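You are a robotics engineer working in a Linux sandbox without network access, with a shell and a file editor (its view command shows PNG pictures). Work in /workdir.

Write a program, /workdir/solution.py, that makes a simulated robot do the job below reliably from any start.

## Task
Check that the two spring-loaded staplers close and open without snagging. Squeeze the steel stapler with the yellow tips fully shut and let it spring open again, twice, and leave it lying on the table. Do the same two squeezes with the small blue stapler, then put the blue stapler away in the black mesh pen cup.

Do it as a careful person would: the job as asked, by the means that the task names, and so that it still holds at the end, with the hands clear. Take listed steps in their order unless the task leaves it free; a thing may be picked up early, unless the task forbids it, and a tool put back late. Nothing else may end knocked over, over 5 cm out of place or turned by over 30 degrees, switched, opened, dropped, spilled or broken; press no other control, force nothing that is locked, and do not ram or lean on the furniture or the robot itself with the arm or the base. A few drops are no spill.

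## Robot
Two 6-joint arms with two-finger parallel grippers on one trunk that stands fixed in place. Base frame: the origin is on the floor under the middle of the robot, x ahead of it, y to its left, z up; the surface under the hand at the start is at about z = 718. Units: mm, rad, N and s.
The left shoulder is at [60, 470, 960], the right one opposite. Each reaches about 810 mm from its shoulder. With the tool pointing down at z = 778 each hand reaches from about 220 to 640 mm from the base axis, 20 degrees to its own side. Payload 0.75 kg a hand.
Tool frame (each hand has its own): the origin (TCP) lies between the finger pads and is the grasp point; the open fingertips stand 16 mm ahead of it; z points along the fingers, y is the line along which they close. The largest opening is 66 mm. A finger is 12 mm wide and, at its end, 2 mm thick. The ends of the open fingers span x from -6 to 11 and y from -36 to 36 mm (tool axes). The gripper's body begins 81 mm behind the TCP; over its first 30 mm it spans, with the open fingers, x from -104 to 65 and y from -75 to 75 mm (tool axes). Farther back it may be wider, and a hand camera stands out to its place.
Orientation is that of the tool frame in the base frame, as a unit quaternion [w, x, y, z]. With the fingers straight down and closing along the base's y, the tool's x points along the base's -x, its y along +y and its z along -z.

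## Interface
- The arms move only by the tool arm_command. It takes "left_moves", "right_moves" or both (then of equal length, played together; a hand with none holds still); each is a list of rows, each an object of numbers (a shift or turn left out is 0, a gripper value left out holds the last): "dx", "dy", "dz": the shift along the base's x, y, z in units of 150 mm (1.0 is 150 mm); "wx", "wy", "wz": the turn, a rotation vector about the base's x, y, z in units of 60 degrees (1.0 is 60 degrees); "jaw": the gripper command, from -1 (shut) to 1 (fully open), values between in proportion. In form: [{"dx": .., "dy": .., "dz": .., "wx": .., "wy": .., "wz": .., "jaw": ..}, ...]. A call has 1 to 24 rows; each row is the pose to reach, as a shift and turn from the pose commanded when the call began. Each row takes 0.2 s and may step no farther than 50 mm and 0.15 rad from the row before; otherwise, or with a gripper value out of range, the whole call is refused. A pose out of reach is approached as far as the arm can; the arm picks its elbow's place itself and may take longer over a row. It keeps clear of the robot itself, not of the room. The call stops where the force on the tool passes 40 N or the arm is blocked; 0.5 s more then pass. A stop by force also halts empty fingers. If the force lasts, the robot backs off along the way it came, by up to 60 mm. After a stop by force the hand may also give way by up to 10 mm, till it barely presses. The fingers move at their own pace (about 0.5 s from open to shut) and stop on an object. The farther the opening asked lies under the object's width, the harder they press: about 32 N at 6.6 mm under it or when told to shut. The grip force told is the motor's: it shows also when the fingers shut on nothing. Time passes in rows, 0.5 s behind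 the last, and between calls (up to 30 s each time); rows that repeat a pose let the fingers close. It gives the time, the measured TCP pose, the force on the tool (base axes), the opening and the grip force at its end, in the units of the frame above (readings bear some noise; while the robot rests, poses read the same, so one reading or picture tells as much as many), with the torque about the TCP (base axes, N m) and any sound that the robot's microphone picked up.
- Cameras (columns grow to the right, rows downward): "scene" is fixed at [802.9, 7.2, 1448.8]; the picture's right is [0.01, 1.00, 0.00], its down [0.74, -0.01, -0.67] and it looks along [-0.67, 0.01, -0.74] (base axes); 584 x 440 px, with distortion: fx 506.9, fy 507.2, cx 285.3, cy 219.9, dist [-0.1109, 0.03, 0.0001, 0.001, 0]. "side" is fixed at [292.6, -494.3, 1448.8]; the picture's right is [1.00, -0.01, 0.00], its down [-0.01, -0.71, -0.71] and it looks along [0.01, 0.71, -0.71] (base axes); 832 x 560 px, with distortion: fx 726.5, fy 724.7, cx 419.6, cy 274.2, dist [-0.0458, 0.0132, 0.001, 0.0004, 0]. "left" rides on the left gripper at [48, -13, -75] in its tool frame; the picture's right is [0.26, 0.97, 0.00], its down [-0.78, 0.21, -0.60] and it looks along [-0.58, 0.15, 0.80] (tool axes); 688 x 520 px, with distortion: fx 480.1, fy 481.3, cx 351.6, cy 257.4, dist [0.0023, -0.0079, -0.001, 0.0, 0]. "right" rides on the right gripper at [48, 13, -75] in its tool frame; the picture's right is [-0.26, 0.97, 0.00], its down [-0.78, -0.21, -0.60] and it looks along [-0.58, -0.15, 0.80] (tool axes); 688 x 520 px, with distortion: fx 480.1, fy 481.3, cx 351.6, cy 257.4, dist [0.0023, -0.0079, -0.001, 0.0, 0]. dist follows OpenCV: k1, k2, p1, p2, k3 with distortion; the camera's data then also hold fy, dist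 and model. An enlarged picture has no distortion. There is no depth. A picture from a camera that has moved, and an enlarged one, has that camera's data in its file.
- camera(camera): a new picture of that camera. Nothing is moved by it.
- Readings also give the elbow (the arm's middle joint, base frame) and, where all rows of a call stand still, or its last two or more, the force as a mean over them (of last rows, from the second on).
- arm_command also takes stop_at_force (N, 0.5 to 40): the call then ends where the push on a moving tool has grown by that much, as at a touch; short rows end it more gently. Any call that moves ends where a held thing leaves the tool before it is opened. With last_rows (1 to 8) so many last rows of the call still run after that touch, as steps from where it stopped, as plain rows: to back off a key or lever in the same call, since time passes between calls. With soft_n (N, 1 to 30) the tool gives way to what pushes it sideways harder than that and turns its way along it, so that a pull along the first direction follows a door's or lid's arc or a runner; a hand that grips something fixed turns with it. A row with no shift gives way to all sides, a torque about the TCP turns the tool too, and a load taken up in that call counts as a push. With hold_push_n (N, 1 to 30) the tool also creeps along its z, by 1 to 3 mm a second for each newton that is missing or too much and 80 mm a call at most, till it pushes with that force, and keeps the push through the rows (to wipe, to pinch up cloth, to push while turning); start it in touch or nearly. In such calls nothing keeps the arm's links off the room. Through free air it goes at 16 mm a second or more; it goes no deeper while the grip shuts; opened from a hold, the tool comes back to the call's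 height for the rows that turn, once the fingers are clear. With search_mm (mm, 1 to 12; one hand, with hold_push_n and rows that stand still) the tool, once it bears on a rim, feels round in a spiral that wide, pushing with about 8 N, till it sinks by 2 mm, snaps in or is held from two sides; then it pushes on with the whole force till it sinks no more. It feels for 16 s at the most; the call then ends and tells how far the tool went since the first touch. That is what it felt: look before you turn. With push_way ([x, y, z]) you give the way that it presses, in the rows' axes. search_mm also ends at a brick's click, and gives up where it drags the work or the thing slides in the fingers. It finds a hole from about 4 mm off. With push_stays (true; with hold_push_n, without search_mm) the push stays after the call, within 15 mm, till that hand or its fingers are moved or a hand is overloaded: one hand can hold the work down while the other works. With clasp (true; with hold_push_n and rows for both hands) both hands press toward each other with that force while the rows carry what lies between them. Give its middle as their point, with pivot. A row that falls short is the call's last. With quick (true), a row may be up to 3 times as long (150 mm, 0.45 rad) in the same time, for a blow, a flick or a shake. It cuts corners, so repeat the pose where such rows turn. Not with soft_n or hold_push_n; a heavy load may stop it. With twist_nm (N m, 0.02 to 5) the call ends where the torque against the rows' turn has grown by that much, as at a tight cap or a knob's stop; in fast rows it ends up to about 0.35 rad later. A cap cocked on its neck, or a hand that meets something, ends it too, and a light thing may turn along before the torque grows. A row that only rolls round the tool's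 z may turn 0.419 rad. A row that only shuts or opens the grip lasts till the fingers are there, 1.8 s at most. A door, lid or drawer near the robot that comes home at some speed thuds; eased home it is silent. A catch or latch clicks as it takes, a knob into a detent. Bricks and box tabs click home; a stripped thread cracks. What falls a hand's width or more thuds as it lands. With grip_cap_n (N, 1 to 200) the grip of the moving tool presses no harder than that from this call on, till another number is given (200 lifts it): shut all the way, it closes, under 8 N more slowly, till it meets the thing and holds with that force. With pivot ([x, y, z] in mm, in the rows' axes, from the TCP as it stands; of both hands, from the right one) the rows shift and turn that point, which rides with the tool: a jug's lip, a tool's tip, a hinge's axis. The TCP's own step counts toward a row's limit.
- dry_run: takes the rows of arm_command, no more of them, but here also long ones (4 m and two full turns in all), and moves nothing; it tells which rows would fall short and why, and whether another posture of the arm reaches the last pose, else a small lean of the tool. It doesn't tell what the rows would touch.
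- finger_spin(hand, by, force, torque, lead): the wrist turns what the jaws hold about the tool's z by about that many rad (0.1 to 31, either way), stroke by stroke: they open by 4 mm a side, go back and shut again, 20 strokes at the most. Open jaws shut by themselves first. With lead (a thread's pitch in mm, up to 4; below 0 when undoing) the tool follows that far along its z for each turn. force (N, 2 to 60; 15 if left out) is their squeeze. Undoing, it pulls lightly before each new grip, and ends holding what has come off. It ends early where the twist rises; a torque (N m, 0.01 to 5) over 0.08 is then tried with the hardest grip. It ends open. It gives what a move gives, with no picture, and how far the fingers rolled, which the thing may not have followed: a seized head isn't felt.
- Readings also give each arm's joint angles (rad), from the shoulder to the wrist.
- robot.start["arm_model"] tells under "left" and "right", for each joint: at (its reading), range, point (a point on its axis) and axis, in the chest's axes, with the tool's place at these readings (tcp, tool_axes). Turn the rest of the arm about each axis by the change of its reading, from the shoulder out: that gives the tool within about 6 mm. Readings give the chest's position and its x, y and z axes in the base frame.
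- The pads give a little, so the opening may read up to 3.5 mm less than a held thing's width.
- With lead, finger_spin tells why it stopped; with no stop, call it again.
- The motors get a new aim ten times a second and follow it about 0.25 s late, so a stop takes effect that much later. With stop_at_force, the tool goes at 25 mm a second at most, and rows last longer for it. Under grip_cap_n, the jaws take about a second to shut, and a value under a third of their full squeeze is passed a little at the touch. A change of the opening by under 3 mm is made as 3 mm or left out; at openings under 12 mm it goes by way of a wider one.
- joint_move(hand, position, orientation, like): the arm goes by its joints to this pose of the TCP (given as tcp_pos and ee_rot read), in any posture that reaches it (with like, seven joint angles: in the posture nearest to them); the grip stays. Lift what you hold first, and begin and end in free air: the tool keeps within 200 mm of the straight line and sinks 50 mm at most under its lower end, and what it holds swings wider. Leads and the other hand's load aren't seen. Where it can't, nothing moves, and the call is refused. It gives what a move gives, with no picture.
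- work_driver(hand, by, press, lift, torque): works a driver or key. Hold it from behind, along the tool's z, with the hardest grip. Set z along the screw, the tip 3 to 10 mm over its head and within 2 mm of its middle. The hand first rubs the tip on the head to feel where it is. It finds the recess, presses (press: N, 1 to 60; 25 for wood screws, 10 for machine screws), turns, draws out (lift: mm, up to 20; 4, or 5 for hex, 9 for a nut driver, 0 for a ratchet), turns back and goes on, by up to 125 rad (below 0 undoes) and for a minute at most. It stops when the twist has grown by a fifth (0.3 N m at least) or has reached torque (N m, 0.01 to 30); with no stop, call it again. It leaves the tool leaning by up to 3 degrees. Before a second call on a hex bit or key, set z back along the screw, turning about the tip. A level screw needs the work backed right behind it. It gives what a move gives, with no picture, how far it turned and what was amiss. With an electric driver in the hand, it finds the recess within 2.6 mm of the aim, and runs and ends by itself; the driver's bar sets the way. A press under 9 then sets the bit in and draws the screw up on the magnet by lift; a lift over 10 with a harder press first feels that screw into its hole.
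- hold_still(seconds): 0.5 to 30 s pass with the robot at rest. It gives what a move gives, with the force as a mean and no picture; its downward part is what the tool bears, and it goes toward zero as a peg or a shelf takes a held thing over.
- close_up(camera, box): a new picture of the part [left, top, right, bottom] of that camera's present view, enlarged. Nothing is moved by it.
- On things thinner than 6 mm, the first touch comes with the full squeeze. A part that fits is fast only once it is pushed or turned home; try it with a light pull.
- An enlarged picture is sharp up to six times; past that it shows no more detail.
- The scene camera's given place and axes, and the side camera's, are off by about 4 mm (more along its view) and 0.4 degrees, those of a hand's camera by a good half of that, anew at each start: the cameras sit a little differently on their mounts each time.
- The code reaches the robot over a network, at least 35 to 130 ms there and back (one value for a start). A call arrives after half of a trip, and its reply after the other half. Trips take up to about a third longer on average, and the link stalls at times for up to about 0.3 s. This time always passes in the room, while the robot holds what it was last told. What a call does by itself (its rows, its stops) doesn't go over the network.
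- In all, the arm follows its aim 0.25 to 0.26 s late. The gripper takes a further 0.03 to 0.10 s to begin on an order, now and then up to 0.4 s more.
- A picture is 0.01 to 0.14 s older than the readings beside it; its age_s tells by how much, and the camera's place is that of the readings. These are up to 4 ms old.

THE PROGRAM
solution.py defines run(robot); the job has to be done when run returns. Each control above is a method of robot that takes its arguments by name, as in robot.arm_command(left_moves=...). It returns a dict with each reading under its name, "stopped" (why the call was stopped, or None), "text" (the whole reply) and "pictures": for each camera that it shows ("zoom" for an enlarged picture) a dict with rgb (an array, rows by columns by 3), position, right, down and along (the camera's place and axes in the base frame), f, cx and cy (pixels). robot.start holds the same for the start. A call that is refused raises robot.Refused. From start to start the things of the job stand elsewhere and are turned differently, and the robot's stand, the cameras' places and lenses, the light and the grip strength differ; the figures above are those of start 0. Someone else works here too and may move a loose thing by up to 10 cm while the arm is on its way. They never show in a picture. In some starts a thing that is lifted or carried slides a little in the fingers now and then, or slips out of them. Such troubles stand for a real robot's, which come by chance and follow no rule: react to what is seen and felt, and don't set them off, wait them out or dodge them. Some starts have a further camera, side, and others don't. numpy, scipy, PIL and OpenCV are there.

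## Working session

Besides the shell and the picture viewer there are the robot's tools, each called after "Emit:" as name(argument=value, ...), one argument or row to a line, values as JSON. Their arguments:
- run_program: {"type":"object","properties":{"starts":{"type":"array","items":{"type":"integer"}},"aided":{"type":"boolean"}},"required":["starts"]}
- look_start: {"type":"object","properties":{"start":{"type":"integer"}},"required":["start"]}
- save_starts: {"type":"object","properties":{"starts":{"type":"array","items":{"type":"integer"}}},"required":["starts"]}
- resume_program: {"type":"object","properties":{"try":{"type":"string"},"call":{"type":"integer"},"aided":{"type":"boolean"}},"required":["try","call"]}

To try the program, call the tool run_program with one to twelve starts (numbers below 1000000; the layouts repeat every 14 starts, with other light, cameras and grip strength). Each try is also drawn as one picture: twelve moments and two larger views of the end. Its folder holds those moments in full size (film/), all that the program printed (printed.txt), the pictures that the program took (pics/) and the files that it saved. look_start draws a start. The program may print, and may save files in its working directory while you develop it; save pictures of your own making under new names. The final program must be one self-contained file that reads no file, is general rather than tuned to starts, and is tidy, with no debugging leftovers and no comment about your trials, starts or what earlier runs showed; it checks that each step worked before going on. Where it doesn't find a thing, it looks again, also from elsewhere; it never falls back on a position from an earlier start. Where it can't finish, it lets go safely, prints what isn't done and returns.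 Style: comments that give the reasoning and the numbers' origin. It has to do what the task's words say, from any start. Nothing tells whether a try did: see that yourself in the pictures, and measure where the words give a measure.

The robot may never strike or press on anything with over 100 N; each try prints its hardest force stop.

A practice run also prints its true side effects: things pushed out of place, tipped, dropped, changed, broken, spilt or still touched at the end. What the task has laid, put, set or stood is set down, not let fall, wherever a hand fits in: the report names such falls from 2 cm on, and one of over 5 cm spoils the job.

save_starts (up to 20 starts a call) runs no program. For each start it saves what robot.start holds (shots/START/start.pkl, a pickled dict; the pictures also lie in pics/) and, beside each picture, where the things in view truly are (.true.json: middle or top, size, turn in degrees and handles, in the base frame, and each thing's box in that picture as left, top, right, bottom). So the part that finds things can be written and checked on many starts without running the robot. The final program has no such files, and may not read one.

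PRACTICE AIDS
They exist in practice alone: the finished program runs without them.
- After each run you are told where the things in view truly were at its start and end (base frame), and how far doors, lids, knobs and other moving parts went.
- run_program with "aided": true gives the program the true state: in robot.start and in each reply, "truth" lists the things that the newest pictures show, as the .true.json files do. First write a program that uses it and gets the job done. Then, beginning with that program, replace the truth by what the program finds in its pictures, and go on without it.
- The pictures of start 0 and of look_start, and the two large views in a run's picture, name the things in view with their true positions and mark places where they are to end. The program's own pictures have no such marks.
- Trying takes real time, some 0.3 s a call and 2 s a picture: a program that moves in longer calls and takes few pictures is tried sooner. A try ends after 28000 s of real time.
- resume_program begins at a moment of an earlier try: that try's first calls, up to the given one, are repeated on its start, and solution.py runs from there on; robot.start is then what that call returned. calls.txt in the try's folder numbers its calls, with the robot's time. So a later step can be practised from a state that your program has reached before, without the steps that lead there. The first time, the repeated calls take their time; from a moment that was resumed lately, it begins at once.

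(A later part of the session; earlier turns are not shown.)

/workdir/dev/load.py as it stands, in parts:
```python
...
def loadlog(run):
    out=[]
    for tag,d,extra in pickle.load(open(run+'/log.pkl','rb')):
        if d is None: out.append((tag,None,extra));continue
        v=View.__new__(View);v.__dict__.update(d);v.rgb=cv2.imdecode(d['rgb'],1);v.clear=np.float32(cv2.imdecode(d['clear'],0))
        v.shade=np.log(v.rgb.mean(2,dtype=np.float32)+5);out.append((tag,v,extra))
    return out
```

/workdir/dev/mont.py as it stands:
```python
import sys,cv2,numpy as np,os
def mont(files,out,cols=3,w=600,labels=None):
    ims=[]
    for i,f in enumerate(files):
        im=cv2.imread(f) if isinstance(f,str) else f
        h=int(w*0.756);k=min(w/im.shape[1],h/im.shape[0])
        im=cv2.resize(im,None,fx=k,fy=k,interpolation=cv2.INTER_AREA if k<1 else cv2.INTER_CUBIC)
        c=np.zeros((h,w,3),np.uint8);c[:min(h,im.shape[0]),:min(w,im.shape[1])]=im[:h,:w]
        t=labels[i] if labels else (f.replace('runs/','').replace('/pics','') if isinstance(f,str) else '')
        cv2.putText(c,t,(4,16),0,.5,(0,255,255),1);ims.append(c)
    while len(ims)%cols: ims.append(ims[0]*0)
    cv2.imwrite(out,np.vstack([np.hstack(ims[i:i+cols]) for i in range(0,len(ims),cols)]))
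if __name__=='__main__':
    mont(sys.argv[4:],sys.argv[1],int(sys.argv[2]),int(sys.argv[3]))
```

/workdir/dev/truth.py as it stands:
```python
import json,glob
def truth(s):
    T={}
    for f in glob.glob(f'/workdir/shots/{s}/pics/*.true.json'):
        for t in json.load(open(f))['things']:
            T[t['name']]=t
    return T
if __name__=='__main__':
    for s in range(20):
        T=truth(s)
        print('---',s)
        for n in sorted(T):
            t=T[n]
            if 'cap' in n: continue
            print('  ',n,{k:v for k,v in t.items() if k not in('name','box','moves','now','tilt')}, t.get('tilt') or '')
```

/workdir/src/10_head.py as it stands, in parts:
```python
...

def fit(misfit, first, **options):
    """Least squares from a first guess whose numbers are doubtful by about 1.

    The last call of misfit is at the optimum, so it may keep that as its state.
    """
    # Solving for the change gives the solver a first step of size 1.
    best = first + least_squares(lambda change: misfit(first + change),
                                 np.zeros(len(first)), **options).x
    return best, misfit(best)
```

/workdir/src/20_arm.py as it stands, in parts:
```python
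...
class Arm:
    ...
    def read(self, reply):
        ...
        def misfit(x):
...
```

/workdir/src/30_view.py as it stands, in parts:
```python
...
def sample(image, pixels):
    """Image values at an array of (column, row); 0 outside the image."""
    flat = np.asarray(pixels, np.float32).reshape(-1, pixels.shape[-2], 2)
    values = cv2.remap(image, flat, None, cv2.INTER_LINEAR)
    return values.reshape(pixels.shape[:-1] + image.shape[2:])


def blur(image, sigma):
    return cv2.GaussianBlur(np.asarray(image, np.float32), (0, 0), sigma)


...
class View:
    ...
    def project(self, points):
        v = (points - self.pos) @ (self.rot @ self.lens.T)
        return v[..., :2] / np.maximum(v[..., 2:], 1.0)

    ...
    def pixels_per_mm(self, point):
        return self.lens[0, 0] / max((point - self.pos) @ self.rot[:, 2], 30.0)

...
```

Emit:
run_program(
  starts=[8,9,10,11,12,13,16,18,19],
  aided=true,
)

```text
start 8: the program ran to its end; ended at 97 s after 44 calls; force stops 0; side effects: none; picture: runs/013_start8/film.png
truly, at the start (base frame, mm): steel stapler arm middle [378.0, 100.0, 735.0], turned to -0.0 degrees (shut 0.0, open 13.0); small blue stapler arm middle [317.0, 6.0, 731.0], turned to -0.0 degrees (shut 0.0, open 13.0); small blue stapler middle [317.0, 6.0, 721.0], turned -164.0 degrees; black mesh pen cup middle [495.0, -154.0, 758.0], turned -173.0 degrees; steel stapler middle [379.0, 100.0, 721.0], turned -91.0 degrees; small purple bottle cap middle [418.0, -207.0, 773.0], turned -92.0 degrees; tiny off-white bottle cap middle [515.0, 80.0, 752.0], turned -92.0 degrees; white fluted cup middle [487.0, 211.0, 748.0], turned -92.0 degrees; tiny off-white bottle middle [515.0, 80.0, 733.0], turned -92.0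 degrees; small purple bottle middle [418.0, -207.0, 743.0], turned -92.0 degrees; kettle base middle [536.0, -370.0, 724.0], turned -92.0 degrees
truly, at the end (base frame, mm): steel stapler arm middle [378.0, 100.0, 735.0], turned to -0.0 degrees (shut 0.0, open 13.0); small blue stapler arm middle [317.0, 6.0, 731.0], turned to -0.0 degrees (shut 0.0, open 13.0); small blue stapler middle [317.0, 6.0, 721.0], turned -164.0 degrees; black mesh pen cup middle [495.0, -154.0, 758.0], turned -173.0 degrees; small purple bottle cap middle [418.0, -207.0, 773.0], turned -92.0 degrees; small purple bottle middle [418.0, -207.0, 743.0], turned -92.0 degrees; white fluted cup middle [487.0, 211.0, 748.0], turned -92.0 degrees; kettle base middle [536.0, -370.0, 724.0], turned -92.0 degrees; steel stapler middle [379.0, 100.0, 721.0], turned -91.0 degrees; teaspoon middle [440.0, -538.0, 718.0], turned -86.0 degrees; tiny off-white bottle cap middle [515.0, 80.0, 752.0], turned -92.0 degrees; tiny off-white bottle middle [515.0, 80.0, 733.0], turned -92.0 degrees
truly, parts that move: steel stapler arm turns from 0 (shut) to 13 (open) degrees: -0 at the start, -0 to -0 on the way, -0 at the end; small blue stapler arm turns from 0 (shut) to 13 (open) degrees: -0 at the start, -0 to -0 on the way, -0 at the end
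12 left [-0.9  0.  -0.2  3.5  1.1  2.4] [-2.5 -1.2 -2.3] 0.0025 [-1.1  1.2 -1. ]
12 right [ 0.4 -0.3  0.1 -1.2  2.3  1.7] [ 5.6  1.9 -0.6] 0.0007 [ 1.1  0.1 -1.2]
706.5376440859583 [710.0, 731.0]
steel stapler [-0.2 -1.2  0.2] True (203, 176, 0.24) [ 0.4  0.8 -0.5]
steel stapler [-1.8 -0.4 -0.8] True (239, 221, 0.24) [-0.2 -0.4  0.2]
[-1.   0.9 -1.8]
small blue stapler [-0.2  0.5 -1.8] True (245, 178, 0.34) [-0.  -0.9  0.2]
small blue stapler [ 3.  -1.   1.6] True (233, 220, 0.23) [-0.  -0.4  0.3]
[ 1.2  0.2 -2.1]

start 9: the program ran to its end; ended at 91 s after 43 calls; force stops 0; side effects: none; picture: runs/013_start9/film.png
truly, at the start (base frame, mm): steel stapler arm middle [378.0, 101.0, 748.0], turned to -0.0 degrees (shut 0.0, open 13.0); small blue stapler arm middle [287.0, 92.0, 744.0], turned to -0.0 degrees (shut 0.0, open 13.0); small blue stapler middle [288.0, 91.0, 734.0], turned -33.0 degrees; black mesh pen cup middle [512.0, -82.0, 770.0], turned -17.0 degrees; small purple bottle cap middle [445.0, -165.0, 794.0], turned -96.0 degrees; steel stapler middle [378.0, 101.0, 734.0], turned -96.0 degrees; white fluted cup middle [494.0, 200.0, 762.0], turned -96.0 degrees; small purple bottle middle [445.0, -165.0, 761.0], turned -96.0 degrees; tiny off-white bottle cap middle [566.0, 114.0, 771.0], turned -96.0 degrees; tiny off-white bottle middle [566.0, 114.0, 750.0], turned -96.0 degrees
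truly, at the end (base frame, mm): steel stapler arm middle [378.0, 101.0, 748.0], turned to -0.0 degrees (shut 0.0, open 13.0); small blue stapler arm middle [287.0, 92.0, 744.0], turned to -0.0 degrees (shut 0.0, open 13.0); small blue stapler middle [288.0, 91.0, 734.0], turned -33.0 degrees; black mesh pen cup middle [512.0, -82.0, 770.0], turned -17.0 degrees; small purple bottle cap middle [445.0, -165.0, 794.0], turned -96.0 degrees; white fluted cup middle [494.0, 200.0, 762.0], turned -96.0 degrees; small purple bottle middle [445.0, -165.0, 761.0], turned -96.0 degrees; kettle base middle [496.0, -384.0, 738.0], turned -96.0 degrees; steel stapler middle [378.0, 101.0, 734.0], turned -96.0 degrees; teaspoon middle [387.0, -543.0, 732.0], turned -90.0 degrees; tiny off-white bottle cap middle [566.0, 114.0, 771.0], turned -96.0 degrees; tiny off-white bottle middle [566.0, 114.0, 750.0], turned -96.0 degrees; lid middle [575.0, -679.0, 878.0], turned -111.0 degrees; sponge middle [425.0, -673.0, 741.0]
truly, parts that move: steel stapler arm turns from 0 (shut) to 13 (open) degrees: -0 at the start, -0 to -0 on the way, -0 at the end; small blue stapler arm turns from 0 (shut) to 13 (open) degrees: -0 at the start, -0 to -0 on the way, -0 at the end
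12 left [ 0.4  0.4 -0.1 -0.8  2.6 -1.6] [ 4.8 -1.2 -2.1] -0.0012 [-2.1  1.2  0.4]
12 right [ 0.4 -0.1  0.3  0.   1.1  2.2] [ 5.8 -4.1  0.7] 0.0025 [ 1.6  3.4 -1.2]
723.3045986258059 [724.0, 744.0]
steel stapler [-2.5  0.6 -2.9] True (212, 178, 0.33) [-0.3 -0.6 -0. ]
steel stapler [-0.1 -1.1 -1.4] True (213, 183, 0.31) [ 0.9  0.2 -0.4]
[-2.4  1.4  1.2]
small blue stapler [-0.4  0.5  0.8] True (96, 65, 0.51) [-0.2 -1.4  0.4]
small blue stapler [1.  0.5 0.3] True (208, 147, 0.42) [ 0.  -0.4  0. ]
[ 1.8  3.6 -2.4]

start 10: the program ran to its end; ended at 99 s after 44 calls; force stops 0; side effects: none; picture: runs/013_start10/film.png
truly, at the start (base frame, mm): steel stapler arm middle [380.0, 121.0, 754.0], turned to -0.0 degrees (shut 0.0, open 13.0); small blue stapler arm middle [540.0, -132.0, 750.0], turned to -0.0 degrees (shut 0.0, open 13.0); small blue stapler middle [540.0, -132.0, 739.0], turned 47.0 degrees; black mesh pen cup middle [576.0, 10.0, 778.0], turned 67.0 degrees; small purple bottle cap middle [604.0, -167.0, 797.0], turned -85.0 degrees; steel stapler middle [380.0, 121.0, 739.0], turned -87.0 degrees; small purple bottle middle [604.0, -167.0, 764.0], turned -85.0 degrees; white fluted cup middle [475.0, 243.0, 766.0], turned -85.0 degrees; kettle base middle [594.0, -329.0, 742.0], turned -85.0 degrees
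truly, at the end (base frame, mm): steel stapler arm middle [380.0, 121.0, 754.0], turned to -0.0 degrees (shut 0.0, open 13.0); small blue stapler arm middle [540.0, -132.0, 750.0], turned to -0.0 degrees (shut 0.0, open 13.0); small blue stapler middle [540.0, -132.0, 739.0], turned 47.0 degrees; black mesh pen cup middle [576.0, 10.0, 778.0], turned 67.0 degrees; white fluted cup middle [475.0, 243.0, 766.0], turned -85.0 degrees; steel stapler middle [380.0, 121.0, 739.0], turned -87.0 degrees; kettle base middle [594.0, -329.0, 742.0], turned -85.0 degrees; small purple bottle cap middle [604.0, -167.0, 797.0], turned -85.0 degrees; teaspoon middle [518.0, -506.0, 735.0], turned -79.0 degrees; small purple bottle middle [604.0, -167.0, 764.0], turned -85.0 degrees
truly, parts that move: steel stapler arm turns from 0 (shut) to 13 (open) degrees: -0 at the start, -0 to -0 on the way, -0 at the end; small blue stapler arm turns from 0 (shut) to 13 (open) degrees: -0 at the start, -0 to -0 on the way, -0 at the end
12 left [-0.1 -0.1 -0.2  0.8  0.7 -1.9] [ 0.1  0.2 -1.8] 0.0015 [-2.2  0.  -1.7]
12 right [-0.4  0.2 -0.3  1.6 -1.5 -0.3] [-4.6 -0.8 -1.4] 0.0004 [ 3.3 -1.5 -1.4]
725.3191280251284 [728.0, 749.0]
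steel stapler [-0.2 -2.   1.7] True (213, 189, 0.25) [ 0.3  0.5 -0.2]
steel stapler [-0.5  0.6  1.4] True (192, 156, 0.32) [ 0.1  0.1 -0.3]
[-2.2 -0.1 -2.1]
small blue stapler [1.4 0.8 2.4] True (198, 175, 0.22) [-0.4  0.1  0.2]
small blue stapler [-0.1 -1.2 -1.5] True (202, 173, 0.16) [-0.1 -0.2  0. ]
[ 3.4 -1.5 -1.8]

start 11: the program ran to its end; ended at 75 s after 34 calls; force stops 0; side effects: none; picture: runs/013_start11/film.png
truly, at the start (base frame, mm): steel stapler arm middle [414.0, 119.0, 739.0], turned to -0.0 degrees (shut 0.0, open 13.0); small blue stapler arm middle [238.0, -105.0, 735.0], turned to -0.0 degrees (shut 0.0, open 13.0); small blue stapler middle [238.0, -105.0, 723.0], turned -169.0 degrees; black mesh pen cup middle [456.0, -17.0, 765.0], turned -92.0 degrees; steel stapler middle [414.0, 119.0, 723.0], turned -95.0 degrees; tiny off-white bottle cap middle [543.0, 92.0, 758.0], turned -95.0 degrees; tiny off-white bottle middle [543.0, 92.0, 737.0], turned -95.0 degrees; white fluted cup middle [529.0, 223.0, 749.0], turned -95.0 degrees; small purple bottle cap middle [427.0, -189.0, 780.0], turned -95.0 degrees; small purple bottle middle [427.0, -189.0, 748.0], turned -95.0 degrees
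truly, at the end (base frame, mm): steel stapler arm middle [414.0, 119.0, 739.0], turned to -0.0 degrees (shut 0.0, open 13.0); small blue stapler arm middle [238.0, -105.0, 735.0], turned to -0.0 degrees (shut 0.0, open 13.0); small blue stapler middle [238.0, -105.0, 723.0], turned -169.0 degrees; black mesh pen cup middle [456.0, -17.0, 765.0], turned -92.0 degrees; small purple bottle cap middle [427.0, -189.0, 780.0], turned -95.0 degrees; small purple bottle middle [427.0, -189.0, 748.0], turned -95.0 degrees; white fluted cup middle [529.0, 223.0, 749.0], turned -95.0 degrees; kettle base middle [540.0, -360.0, 726.0], turned -95.0 degrees; steel stapler middle [414.0, 119.0, 723.0], turned -95.0 degrees; teaspoon middle [433.0, -521.0, 719.0], turned -89.0 degrees; tiny off-white bottle cap middle [543.0, 92.0, 758.0], turned -95.0 degrees; tiny off-white bottle middle [543.0, 92.0, 737.0], turned -95.0 degrees; sponge middle [473.0, -650.0, 728.0]
truly, parts that move: steel stapler arm turns from 0 (shut) to 13 (open) degrees: -0 at the start, -0 to -0 on the way, -0 at the end; small blue stapler arm turns from 0 (shut) to 13 (open) degrees: -0 at the start, -0 to -0 on the way, -0 at the end
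12 left [-0.1 -0.4  0.2  1.4 -0.5 -0.1] [-2.3 -4.5 -0.1] 0.0007 [-0.7  4.3 -0.9]
12 right [ 1.   0.1 -0.3 -2.6 -1.8  0.4] [-5.  -1.2 -1.4] 0.0004 [ 0.8 -1.2 -0. ]
712.3449260189332 [712.0, 735.0]
steel stapler [ 2.  -3.3  5.8] True (168, 137, 0.26) [-0.4 -0.  -0.2]
steel stapler [-0.4 -0.4  1.2] True (221, 193, 0.38) [-0.4  0.2 -0.3]
[-0.8  4.4 -0.9]
[ 0.8 -1.2 -0. ]

start 12: the program ran to its end; ended at 96 s after 45 calls; force stops 0; side effects: none; picture: runs/013_start12/film.png
truly, at the start (base frame, mm): steel stapler arm middle [384.0, 113.0, 742.0], turned to -0.0 degrees (shut 0.0, open 13.0); small blue stapler arm middle [307.0, 20.0, 738.0], turned to -0.0 degrees (shut 0.0, open 13.0); small blue stapler middle [308.0, 20.0, 728.0], turned -65.0 degrees; black mesh pen cup middle [549.0, -6.0, 764.0], turned -85.0 degrees; small purple bottle cap middle [486.0, -145.0, 788.0], turned -88.0 degrees; small purple bottle middle [486.0, -145.0, 755.0], turned -88.0 degrees; steel stapler middle [384.0, 113.0, 728.0], turned -88.0 degrees; white fluted cup middle [486.0, 227.0, 755.0], turned -88.0 degrees; tiny off-white bottle cap middle [568.0, 147.0, 765.0], turned -88.0 degrees; tiny off-white bottle middle [568.0, 147.0, 743.0], turned -88.0 degrees
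truly, at the end (base frame, mm): steel stapler arm middle [384.0, 113.0, 742.0], turned to -0.0 degrees (shut 0.0, open 13.0); small blue stapler arm middle [307.0, 20.0, 738.0], turned to -0.0 degrees (shut 0.0, open 13.0); small blue stapler middle [308.0, 20.0, 728.0], turned -65.0 degrees; black mesh pen cup middle [549.0, -6.0, 764.0], turned -85.0 degrees; white fluted cup middle [486.0, 227.0, 755.0], turned -88.0 degrees; small purple bottle cap middle [486.0, -145.0, 788.0], turned -88.0 degrees; steel stapler middle [384.0, 113.0, 728.0], turned -88.0 degrees; small purple bottle middle [486.0, -145.0, 755.0], turned -88.0 degrees; kettle base middle [567.0, -351.0, 732.0], turned -88.0 degrees; tiny off-white bottle cap middle [568.0, 147.0, 765.0], turned -88.0 degrees; teaspoon middle [480.0, -524.0, 726.0], turned -82.0 degrees; tiny off-white bottle middle [568.0, 147.0, 743.0], turned -88.0 degrees
truly, parts that move: steel stapler arm turns from 0 (shut) to 13 (open) degrees: -0 at the start, -0 to -0 on the way, -0 at the end; small blue stapler arm turns from 0 (shut) to 13 (open) degrees: -0 at the start, -0 to -0 on the way, -0 at the end
12 left [-1.4 -0.  -0.4  4.4 -3.  -0.9] [-10.8   3.3  -0.2] 0.0025 [ 1.1  2.3 -1.2]
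12 right [-0.3  0.2 -0.2  0.3  2.4 -1.7] [ 4.9  4.9 -1.6] 0.0033 [-0.2  1.6 -0.8]
716.0620711611492 [718.0, 738.0]
steel stapler [-3.2  3.1 -3.7] True (203, 178, 0.17) [ 0.2  0.6 -0.5]
steel stapler [ 0.2 -0.6 -3.6] True (198, 175, 0.25) [-0.5  0.4 -0. ]
[ 1.2  2.1 -2.1]
small blue stapler [-2.4 -3.1 -6.8] True (203, 183, 0.23) [ 0.8  0.3 -0.1]
small blue stapler [ 0.7 -2.  -2.5] True (159, 115, 0.32) [-0.2 -0.6  0.4]
[ 0.   1.6 -1. ]

start 13: the program ran to its end; ended at 88 s after 39 calls; force stops 0; side effects: none; picture: runs/013_start13/film.png
truly, at the start (base frame, mm): steel stapler arm middle [401.0, 154.0, 738.0], turned to -0.0 degrees (shut 0.0, open 13.0); small blue stapler arm middle [486.0, 36.0, 735.0], turned to -0.0 degrees (shut 0.0, open 13.0); small blue stapler middle [486.0, 36.0, 724.0], turned 34.0 degrees; black mesh pen cup middle [641.0, -53.0, 762.0], turned 66.0 degrees; steel stapler middle [401.0, 154.0, 724.0], turned -90.0 degrees; small purple bottle cap middle [549.0, -152.0, 775.0], turned -90.0 degrees; white fluted cup middle [506.0, 268.0, 751.0], turned -90.0 degrees; small purple bottle middle [549.0, -152.0, 746.0], turned -90.0 degrees; tiny off-white bottle cap middle [639.0, 138.0, 755.0], turned -90.0 degrees; tiny off-white bottle middle [639.0, 138.0, 736.0], turned -90.0 degrees
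truly, at the end (base frame, mm): steel stapler arm middle [401.0, 154.0, 738.0], turned to -0.0 degrees (shut 0.0, open 13.0); small blue stapler arm middle [486.0, 36.0, 735.0], turned to -0.0 degrees (shut 0.0, open 13.0); small blue stapler middle [486.0, 36.0, 724.0], turned 34.0 degrees; black mesh pen cup middle [641.0, -53.0, 762.0], turned 66.0 degrees; white fluted cup middle [506.0, 268.0, 751.0], turned -90.0 degrees; steel stapler middle [401.0, 154.0, 724.0], turned -90.0 degrees; small purple bottle cap middle [549.0, -152.0, 775.0], turned -90.0 degrees; teaspoon middle [479.0, -482.0, 720.0], turned -84.0 degrees; kettle base middle [571.0, -312.0, 727.0], turned -90.0 degrees; small purple bottle middle [549.0, -152.0, 746.0], turned -90.0 degrees; tiny off-white bottle cap middle [639.0, 138.0, 755.0], turned -90.0 degrees; sponge middle [531.0, -607.0, 730.0]
truly, parts that move: steel stapler arm turns from 0 (shut) to 13 (open) degrees: -0 at the start, -0 to -0 on the way, -0 at the end; small blue stapler arm turns from 0 (shut) to 13 (open) degrees: -0 at the start, -0 to -0 on the way, -0 at the end
12 left [ 0.1  0.2  0.   0.2 -0.5 -1.2] [-1.8 -0.2  2. ] -0.0007 [ 1.1 -0.  -3.1]
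12 right [-0.7 -0.1 -0.3  2.6  0.8  1. ] [ 3.6  2.1 -4.3] -0.0033 [2.  0.1 1. ]
711.0948727196406 [713.0, 734.0]
steel stapler [ 1.6 -0.6  2.3] True (206, 177, 0.19) [-0.4  1.5  0.5]
steel stapler [-0.1  0.4  1.5] True (225, 213, 0.23) [ 0.   0.4 -0.2]
[ 1.2 -0.1 -4.5]
small blue stapler [ 0.2 -0.3 -1.6] True (224, 190, 0.22) [-0.9 -0.8  0.3]
[2.2 0.2 0. ]

start 16: the program ran to its end; ended at 99 s after 45 calls; force stops 0; side effects: none; picture: runs/013_start16/film.png
truly, at the start (base frame, mm): steel stapler arm middle [442.0, 63.0, 742.0], turned to -0.0 degrees (shut 0.0, open 13.0); small blue stapler arm middle [352.0, -209.0, 738.0], turned to -0.0 degrees (shut 0.0, open 13.0); small blue stapler middle [353.0, -209.0, 727.0], turned 26.0 degrees; black mesh pen cup middle [501.0, -122.0, 767.0], turned 100.0 degrees; small purple bottle cap middle [415.0, -242.0, 779.0], turned -97.0 degrees; steel stapler middle [442.0, 63.0, 727.0], turned -97.0 degrees; small purple bottle middle [415.0, -242.0, 749.0], turned -97.0 degrees; tiny off-white bottle cap middle [540.0, 35.0, 758.0], turned -97.0 degrees; tiny off-white bottle middle [540.0, 35.0, 739.0], turned -97.0 degrees; kettle base middle [555.0, -420.0, 729.0], turned -97.0 degrees; white fluted cup middle [560.0, 164.0, 753.0], turned -97.0 degrees; teaspoon middle [443.0, -577.0, 723.0], turned -91.0 degrees
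truly, at the end (base frame, mm): steel stapler arm middle [442.0, 63.0, 742.0], turned to -0.0 degrees (shut 0.0, open 13.0); small blue stapler arm middle [352.0, -209.0, 738.0], turned to -0.0 degrees (shut 0.0, open 13.0); small blue stapler middle [353.0, -209.0, 727.0], turned 26.0 degrees; black mesh pen cup middle [501.0, -122.0, 767.0], turned 100.0 degrees; small purple bottle cap middle [415.0, -242.0, 779.0], turned -97.0 degrees; small purple bottle middle [415.0, -242.0, 749.0], turned -97.0 degrees; kettle base middle [555.0, -420.0, 729.0], turned -97.0 degrees; white fluted cup middle [560.0, 164.0, 753.0], turned -97.0 degrees; steel stapler middle [442.0, 63.0, 727.0], turned -97.0 degrees; teaspoon middle [443.0, -577.0, 723.0], turned -91.0 degrees; tiny off-white bottle cap middle [540.0, 35.0, 758.0], turned -97.0 degrees; tiny off-white bottle middle [540.0, 35.0, 739.0], turned -97.0 degrees
truly, parts that move: steel stapler arm turns from 0 (shut) to 13 (open) degrees: -0 at the start, -0 to -0 on the way, -0 at the end; small blue stapler arm turns from 0 (shut) to 13 (open) degrees: -0 at the start, -0 to -0 on the way, -0 at the end
12 left [-0.9  0.1 -0.4  4.2  0.9  1.8] [-1.   0.7 -2.6] 0.0041 [ 0.3 -0.9  0.7]
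12 right [-0.9 -0.3 -0.3  4.3 -1.3 -2.5] [-3.1 -3.7 -1.6] 0.0039 [ 2.9  1.5 -1.9]
714.1195491089627 [716.0, 737.0]
steel stapler [-1.3  0.5 -3.8] True (148, 122, 0.28) [-0.5  0.3 -0.3]
steel stapler [-1.1 -0.1  1.9] True (226, 192, 0.34) [ 0.1 -0.6  0.3]
[ 0.1 -1.   0.8]
small blue stapler [ 0.   1.1 -2. ] True (156, 121, 0.3) [-0.4 -0.3 -0.3]
small blue stapler [ 1.2 -0.3  3.1] True (175, 141, 0.31) [-0.1 -0.1  0. ]
[ 2.9  1.4 -1.9]

start 18: the program ran to its end; ended at 92 s after 43 calls; force stops 0; side effects: none; picture: runs/013_start18/film.png
truly, at the start (base frame, mm): steel stapler arm middle [478.0, 141.0, 747.0], turned to -0.0 degrees (shut 0.0, open 13.0); small blue stapler arm middle [306.0, -53.0, 743.0], turned to -0.0 degrees (shut 0.0, open 13.0); small blue stapler middle [306.0, -53.0, 732.0], turned 157.0 degrees; black mesh pen cup middle [570.0, 25.0, 770.0], turned -74.0 degrees; small purple bottle cap middle [402.0, -160.0, 791.0], turned -94.0 degrees; small purple bottle middle [402.0, -160.0, 759.0], turned -94.0 degrees; tiny off-white bottle cap middle [513.0, 123.0, 768.0], turned -94.0 degrees; steel stapler middle [478.0, 141.0, 732.0], turned -94.0 degrees; tiny off-white bottle middle [513.0, 123.0, 747.0], turned -94.0 degrees
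truly, at the end (base frame, mm): steel stapler arm middle [478.0, 141.0, 747.0], turned to -0.0 degrees (shut 0.0, open 13.0); small blue stapler arm middle [306.0, -53.0, 743.0], turned to -0.0 degrees (shut 0.0, open 13.0); small blue stapler middle [306.0, -53.0, 732.0], turned 157.0 degrees; black mesh pen cup middle [570.0, 25.0, 770.0], turned -74.0 degrees; small purple bottle cap middle [402.0, -160.0, 791.0], turned -94.0 degrees; small purple bottle middle [402.0, -160.0, 759.0], turned -94.0 degrees; tiny off-white bottle cap middle [513.0, 123.0, 768.0], turned -94.0 degrees; steel stapler middle [478.0, 141.0, 732.0], turned -94.0 degrees; white fluted cup middle [592.0, 247.0, 759.0], turned -94.0 degrees; teaspoon middle [509.0, -499.0, 729.0], turned -88.0 degrees; tiny off-white bottle middle [513.0, 123.0, 747.0], turned -94.0 degrees; kettle base middle [614.0, -336.0, 736.0], turned -94.0 degrees
truly, parts that move: steel stapler arm turns from 0 (shut) to 13 (open) degrees: -0 at the start, -0 to -0 on the way, -0 at the end; small blue stapler arm turns from 0 (shut) to 13 (open) degrees: -0 at the start, -0 to -0 on the way, -0 at the end; table cutlery drawer slides from 0 (shut) to 280 (open) mm: 0 at the start, 0 to 0 on the way, 0 at the end
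12 left [ 1.6 -0.2 -0.1 -4.7 -0.4  5.1] [-1.3 -4.3 -0.5] -0.0013 [ 1.8 -1.1  0.5]
12 right [ 0.1  0.1 -0.1 -0.  -4.  -0.8] [-8.1 -3.5 -0.5] -0.0057 [-0.9 -2.3 -1.8]
722.1575978165769 [722.0, 743.0]
steel stapler [0.1 0.4 0.2] True (153, 125, 0.33) [-0.6  0.2  0.4]
steel stapler [-0.7 -0.6 -1.6] True (191, 172, 0.35) [ 0.6 -0.5  0.2]
[ 1.7 -1.1  0.2]
small blue stapler [-1.4  0.2 -0. ] True (148, 97, 0.35) [-0.2 -0.4 -0.8]
small blue stapler [1.4 0.1 0.4] True (131, 116, 0.2) [ 0.8  0.2 -0.8]
[-0.6 -2.2 -2.4]

start 19: the program ran to its end; ended at 93 s after 43 calls; force stops 0; side effects: none; picture: runs/013_start19/film.png
truly, at the start (base frame, mm): steel stapler arm middle [444.0, 147.0, 750.0], turned to -0.0 degrees (shut 0.0, open 13.0); small blue stapler arm middle [280.0, -93.0, 746.0], turned to -0.0 degrees (shut 0.0, open 13.0); small blue stapler middle [280.0, -93.0, 735.0], turned -97.0 degrees; black mesh pen cup middle [515.0, -34.0, 775.0], turned -37.0 degrees; small purple bottle cap middle [396.0, -157.0, 788.0], turned -91.0 degrees; small purple bottle middle [396.0, -157.0, 758.0], turned -91.0 degrees; tiny off-white bottle cap middle [491.0, 131.0, 767.0], turned -91.0 degrees; steel stapler middle [444.0, 147.0, 735.0], turned -91.0 degrees; tiny off-white bottle middle [491.0, 131.0, 747.0], turned -91.0 degrees; kettle base middle [606.0, -321.0, 737.0], turned -91.0 degrees
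truly, at the end (base frame, mm): steel stapler arm middle [444.0, 147.0, 750.0], turned to -0.0 degrees (shut 0.0, open 13.0); small blue stapler arm middle [280.0, -93.0, 746.0], turned to -0.0 degrees (shut 0.0, open 13.0); small blue stapler middle [280.0, -93.0, 735.0], turned -97.0 degrees; black mesh pen cup middle [515.0, -34.0, 775.0], turned -37.0 degrees; small purple bottle cap middle [396.0, -157.0, 788.0], turned -91.0 degrees; small purple bottle middle [396.0, -157.0, 758.0], turned -91.0 degrees; white fluted cup middle [551.0, 260.0, 761.0], turned -91.0 degrees; tiny off-white bottle cap middle [491.0, 131.0, 767.0], turned -91.0 degrees; steel stapler middle [444.0, 147.0, 735.0], turned -91.0 degrees; tiny off-white bottle middle [491.0, 131.0, 747.0], turned -91.0 degrees; teaspoon middle [511.0, -490.0, 731.0], turned -85.0 degrees; kettle base middle [606.0, -321.0, 737.0], turned -91.0 degrees
truly, parts that move: steel stapler arm turns from 0 (shut) to 13 (open) degrees: -0 at the start, -0 to -0 on the way, -0 at the end; small blue stapler arm turns from 0 (shut) to 13 (open) degrees: -0 at the start, -0 to -0 on the way, -0 at the end
12 left [-0.   0.  -0.1  1.9  3.8  1.2] [ 5.6 -6.2  0.5] 0.0006 [-1.  -1.3  1.8]
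12 right [-0.7 -0.2 -0.3  4.1 -0.9  0.2] [-2.5 -5.1 -1.7] -0.0037 [-3.7  0.3  1.4]
725.7341419660487 [724.0, 746.0]
steel stapler [ 0.4  1.5 -2.6] True (152, 127, 0.23) [-0.1  0.6  0.5]
steel stapler [2.6 3.4 2. ] True (236, 217, 0.29) [0.1 0.3 0.1]
[-1.  -1.3  1.2]
small blue stapler [-2.5 -1.9 -2.1] True (187, 135, 0.2) [-1.3  0.3  0.2]
small blue stapler [-1.6  0.1  1.5] True (139, 90, 0.38) [-0.1  0.3  0.1]
[-4.   0.2  2.3]
```

```bash
cd /workdir && cat >> dev/load.py <<'E'
DATA={0:'runs/011_start0',**{s:f'runs/013_start{s}' for s in (8,9,10,11,12,13,16,18,19)}}
def crop(v,p,mm=70,size=400,im=None):
    c=v.project(np.array(p,float));r=mm*v.pixels_per_mm(np.array(p,float));k=size/(2*r)
    M=np.array([[k,0,size/2-k*c[0]],[0,k,size*.378-k*c[1]]])
    return cv2.warpAffine((v.rgb if im is None else im)[...,::-1],M,(size,int(size*.756)),flags=cv2.INTER_CUBIC),M
E
cat > /tmp/a.py <<'E'
exec(open('dev/load.py').read())
ims=[];lab=[]
for s in (8,9,10,12):
    L=loadlog(DATA[s]);T=truth(s)
    for tag,v,e in L:
        if 'stapler' in tag: ims.append(crop(v,T[tag+' arm']['centre'],65 if 'steel' in tag else 50,440)[0]);lab.append(f'{s}')
mont(ims,'/tmp/m.png',4,440,lab)
for n in ('steel stapler','steel stapler arm','small blue stapler','small blue stapler arm','black mesh pen cup'): print(truth(10)[n])
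E
python3 /tmp/a.py
```

```text
{'name': 'steel stapler', 'centre': [380.0, 121.0, 739.0], 'size': [95.0, 17.0, 21.0], 'yaw': -87.0, 'tilt': 0, 'foot_top_z': [728.0, 749.0], 'box': [268, 92, 376, 142]}
{'name': 'steel stapler arm', 'centre': [380.0, 121.0, 754.0], 'handles': [[382.0, 90.0, 769.0]], 'moves': 'turns', 'axis': [1.0, 0.06, 0.0], 'pivot': [378.0, 162.0, 743.0], 'now': -0.0, 'shut_open': [0.0, 13.0], 'box': [267, 107, 375, 140]}
{'name': 'small blue stapler', 'centre': [540.0, -132.0, 739.0], 'size': [63.0, 21.0, 21.0], 'yaw': 47.0, 'tilt': 0, 'foot_top_z': [728.0, 749.0]}
{'name': 'small blue stapler arm', 'centre': [540.0, -132.0, 750.0], 'handles': [[551.0, -120.0, 762.0]], 'moves': 'turns', 'axis': [-0.73, 0.69, 0.0], 'pivot': [523.0, -150.0, 743.0], 'now': -0.0, 'shut_open': [0.0, 13.0]}
{'name': 'black mesh pen cup', 'centre': [576.0, 10.0, 778.0], 'size': [83.0, 83.0, 99.0], 'yaw': 67.0, 'tilt': 0, 'foot_top_z': [728.0, 827.0], 'box': [106, 223, 218, 350]}
```

View /tmp/m.png

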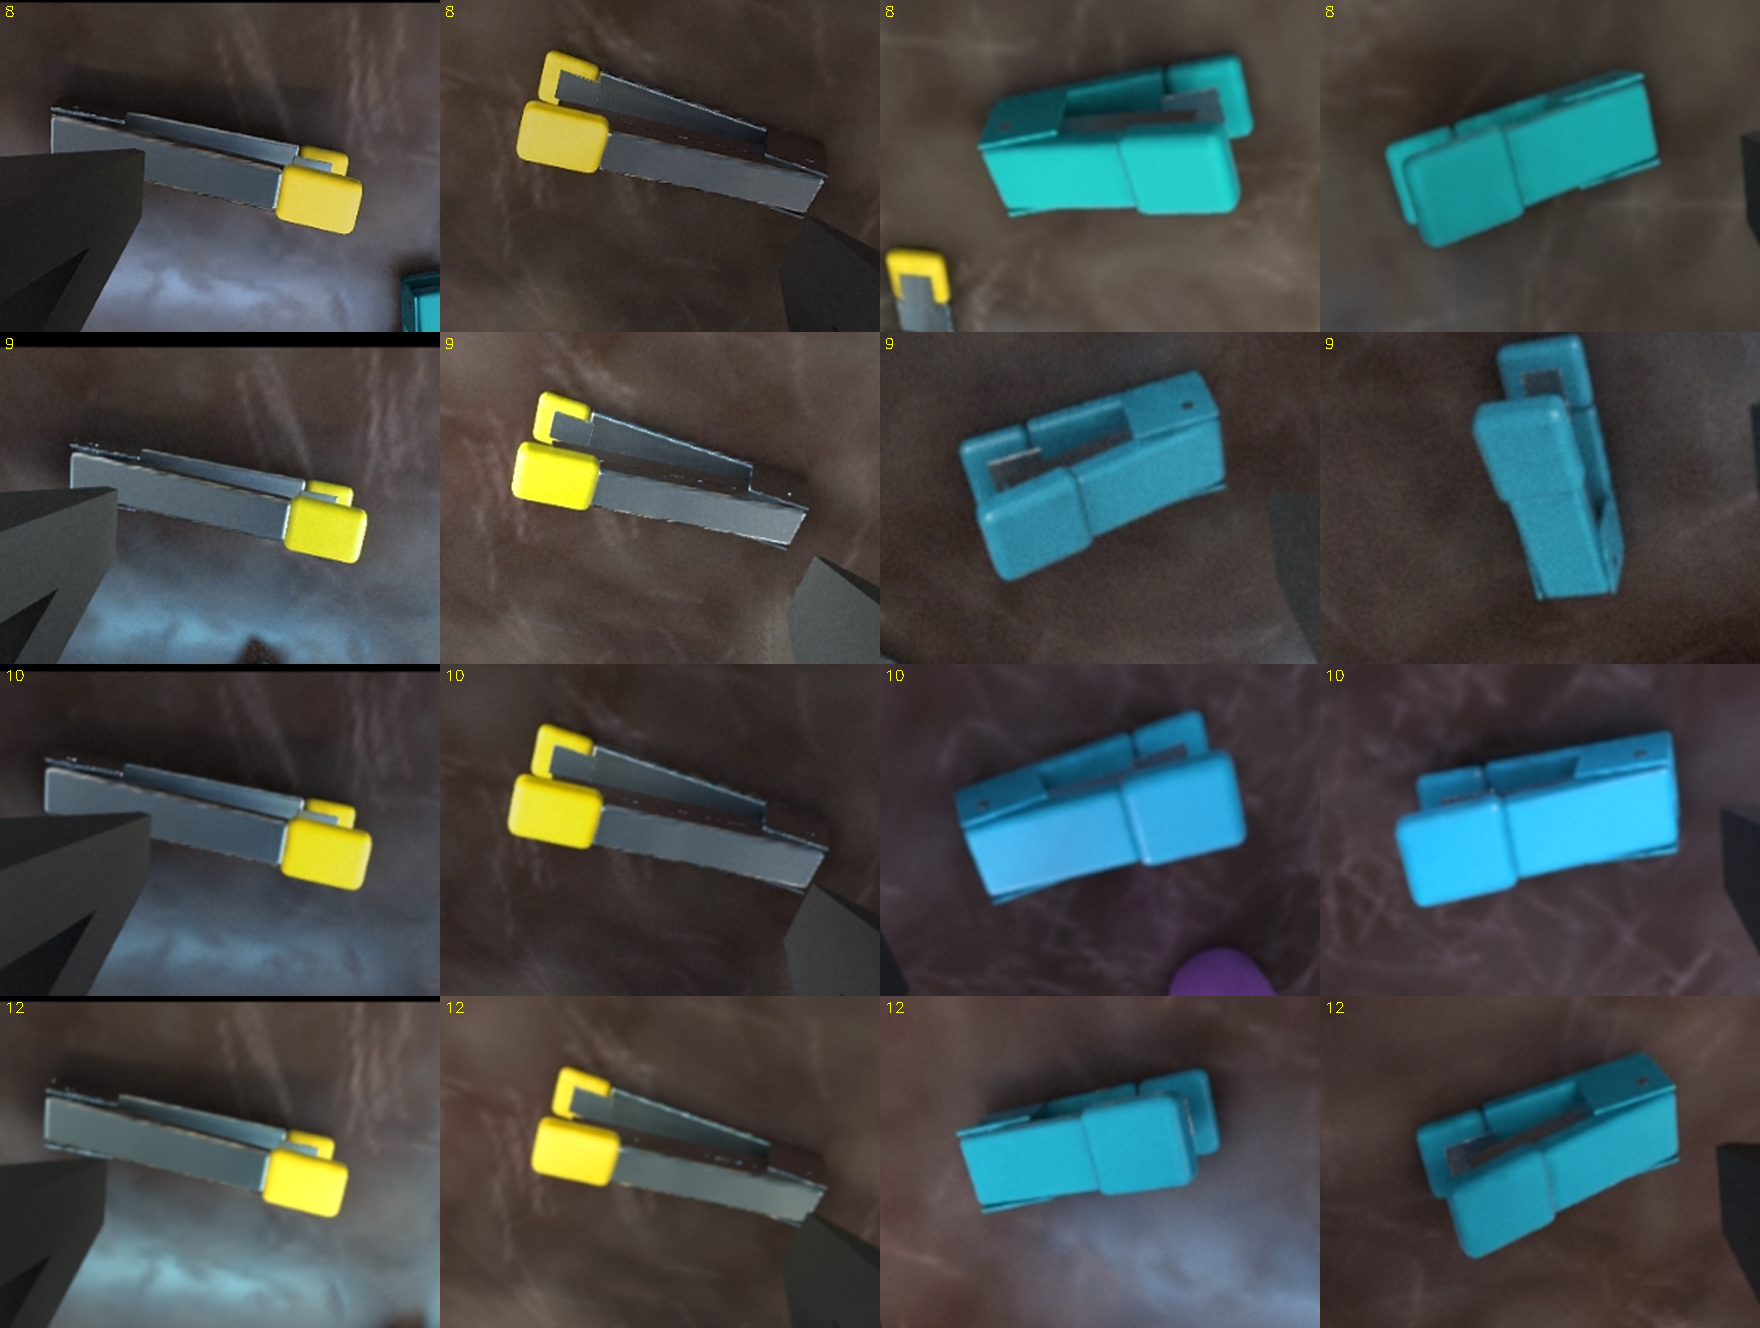

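```bash
cd /workdir && python3 - <<'E'
p='src/10_head.py';s=open(p).read()
s=s[:s.index('def fit(')]+'''def fit(misfit, first, step=1e-5, **options):
    """Least squares from a first guess whose numbers are doubtful by about 1.

    The last call of misfit is at the optimum, so it may keep that as its state.
    """
    def shifted(change):  # solving for the change makes the first step 1 long
        return misfit(first + change)

    def slopes(change):
        here = shifted(change)
        return np.transpose([(shifted(change + d) - here) / step
                             for d in step * np.eye(len(first))])

    return shifted(least_squares(shifted, np.zeros(len(first)), slopes, **options).x)


'''
open(p,'w').write(s)
E
cat > /tmp/a.py <<'E'
exec(open('dev/load.py').read())
def tint(rgb,blue):
    r,g,b=np.moveaxis(blur(rgb,.7),2,0)
    if not blue: r,b=b,r
    ch=np.minimum(g,b)-r
    return ch,ch/(np.maximum(g,b)+20)
ims=[];lab=[]
for s in (8,10,12):
    L=loadlog(DATA[s]);T=truth(s)
    for i in (0,3,9):
        v=L[i][1]
        ims.append(v.rgb[...,::-1]);lab.append(str(s))
        b=tint(v.rgb,1)[1];y=tint(v.rgb,0)[1]
        q=lambda a:np.uint8(np.digitize(a,[.15,.25,.35,.5])*63)
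        ims.append(np.dstack([q(b),q(y)//2+q(b)//2,q(y)]));lab.append('')
mont(ims,'/tmp/m.png',6,320,lab)
for s,d in list(DATA.items())+[(s,f'runs/012_start{s}') for s in (1,3,7)]:
    L=loadlog(d);T=truth(s);o=[]
    for n,bl in (('steel stapler arm',0),('small blue stapler arm',1),('tiny off-white bottle',0)):
        a=[]
        for t,v,e in L:
            if v is None or n not in T: continue
            px=v.project(np.array([T[n].get('handles',[T[n]['centre']])[0]]))
            if sample(v.clear,px)[0]>.99: a.append(sample(cv2.dilate(tint(v.rgb,bl)[1],np.ones((9,9))),px)[0])
        o.append(np.round(np.sort(a)[[0,1,2,-1]]*100) if len(a)>2 else None)
    print(s,*o)
E
python3 /tmp/a.py
```

```text
0 [42. 46. 52. 72.] [49. 50. 53. 61.] [ 8. 12. 15. 18.]
8 [38. 40. 43. 60.] [58. 59. 61. 75.] [ 9. 11. 18. 22.]
9 [42. 48. 52. 79.] [ 3. 46. 49. 58.] [12. 14. 15. 23.]
10 [33. 44. 45. 72.] [13. 35. 49. 69.] None
11 [-6. 36. 53. 82.] [44. 45. 48. 58.] [ 6. 11. 12. 21.]
12 [28. 37. 38. 63.] [59. 59. 61. 74.] [ 9. 10. 15. 31.]
13 [51. 51. 55. 72.] [36. 37. 42. 63.] [11. 11. 11. 24.]
16 [38. 45. 49. 71.] [ 9. 42. 45. 52.] [ 9. 10. 10. 16.]
18 [46. 55. 58. 83.] [51. 54. 56. 70.] [ 5.  7.  9. 19.]
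19 [43. 45. 59. 74.] [51. 51. 61. 64.] [ 3.  5.  7. 19.]
1 [ 5. 28. 31. 51.] [-0. 58. 58. 77.] None
3 [10. 17. 25. 52.] [33. 35. 41. 47.] [-1. -0.  1. 15.]
7 [38. 41. 47. 74.] [62. 64. 65. 77.] [13. 21. 25. 30.]
```

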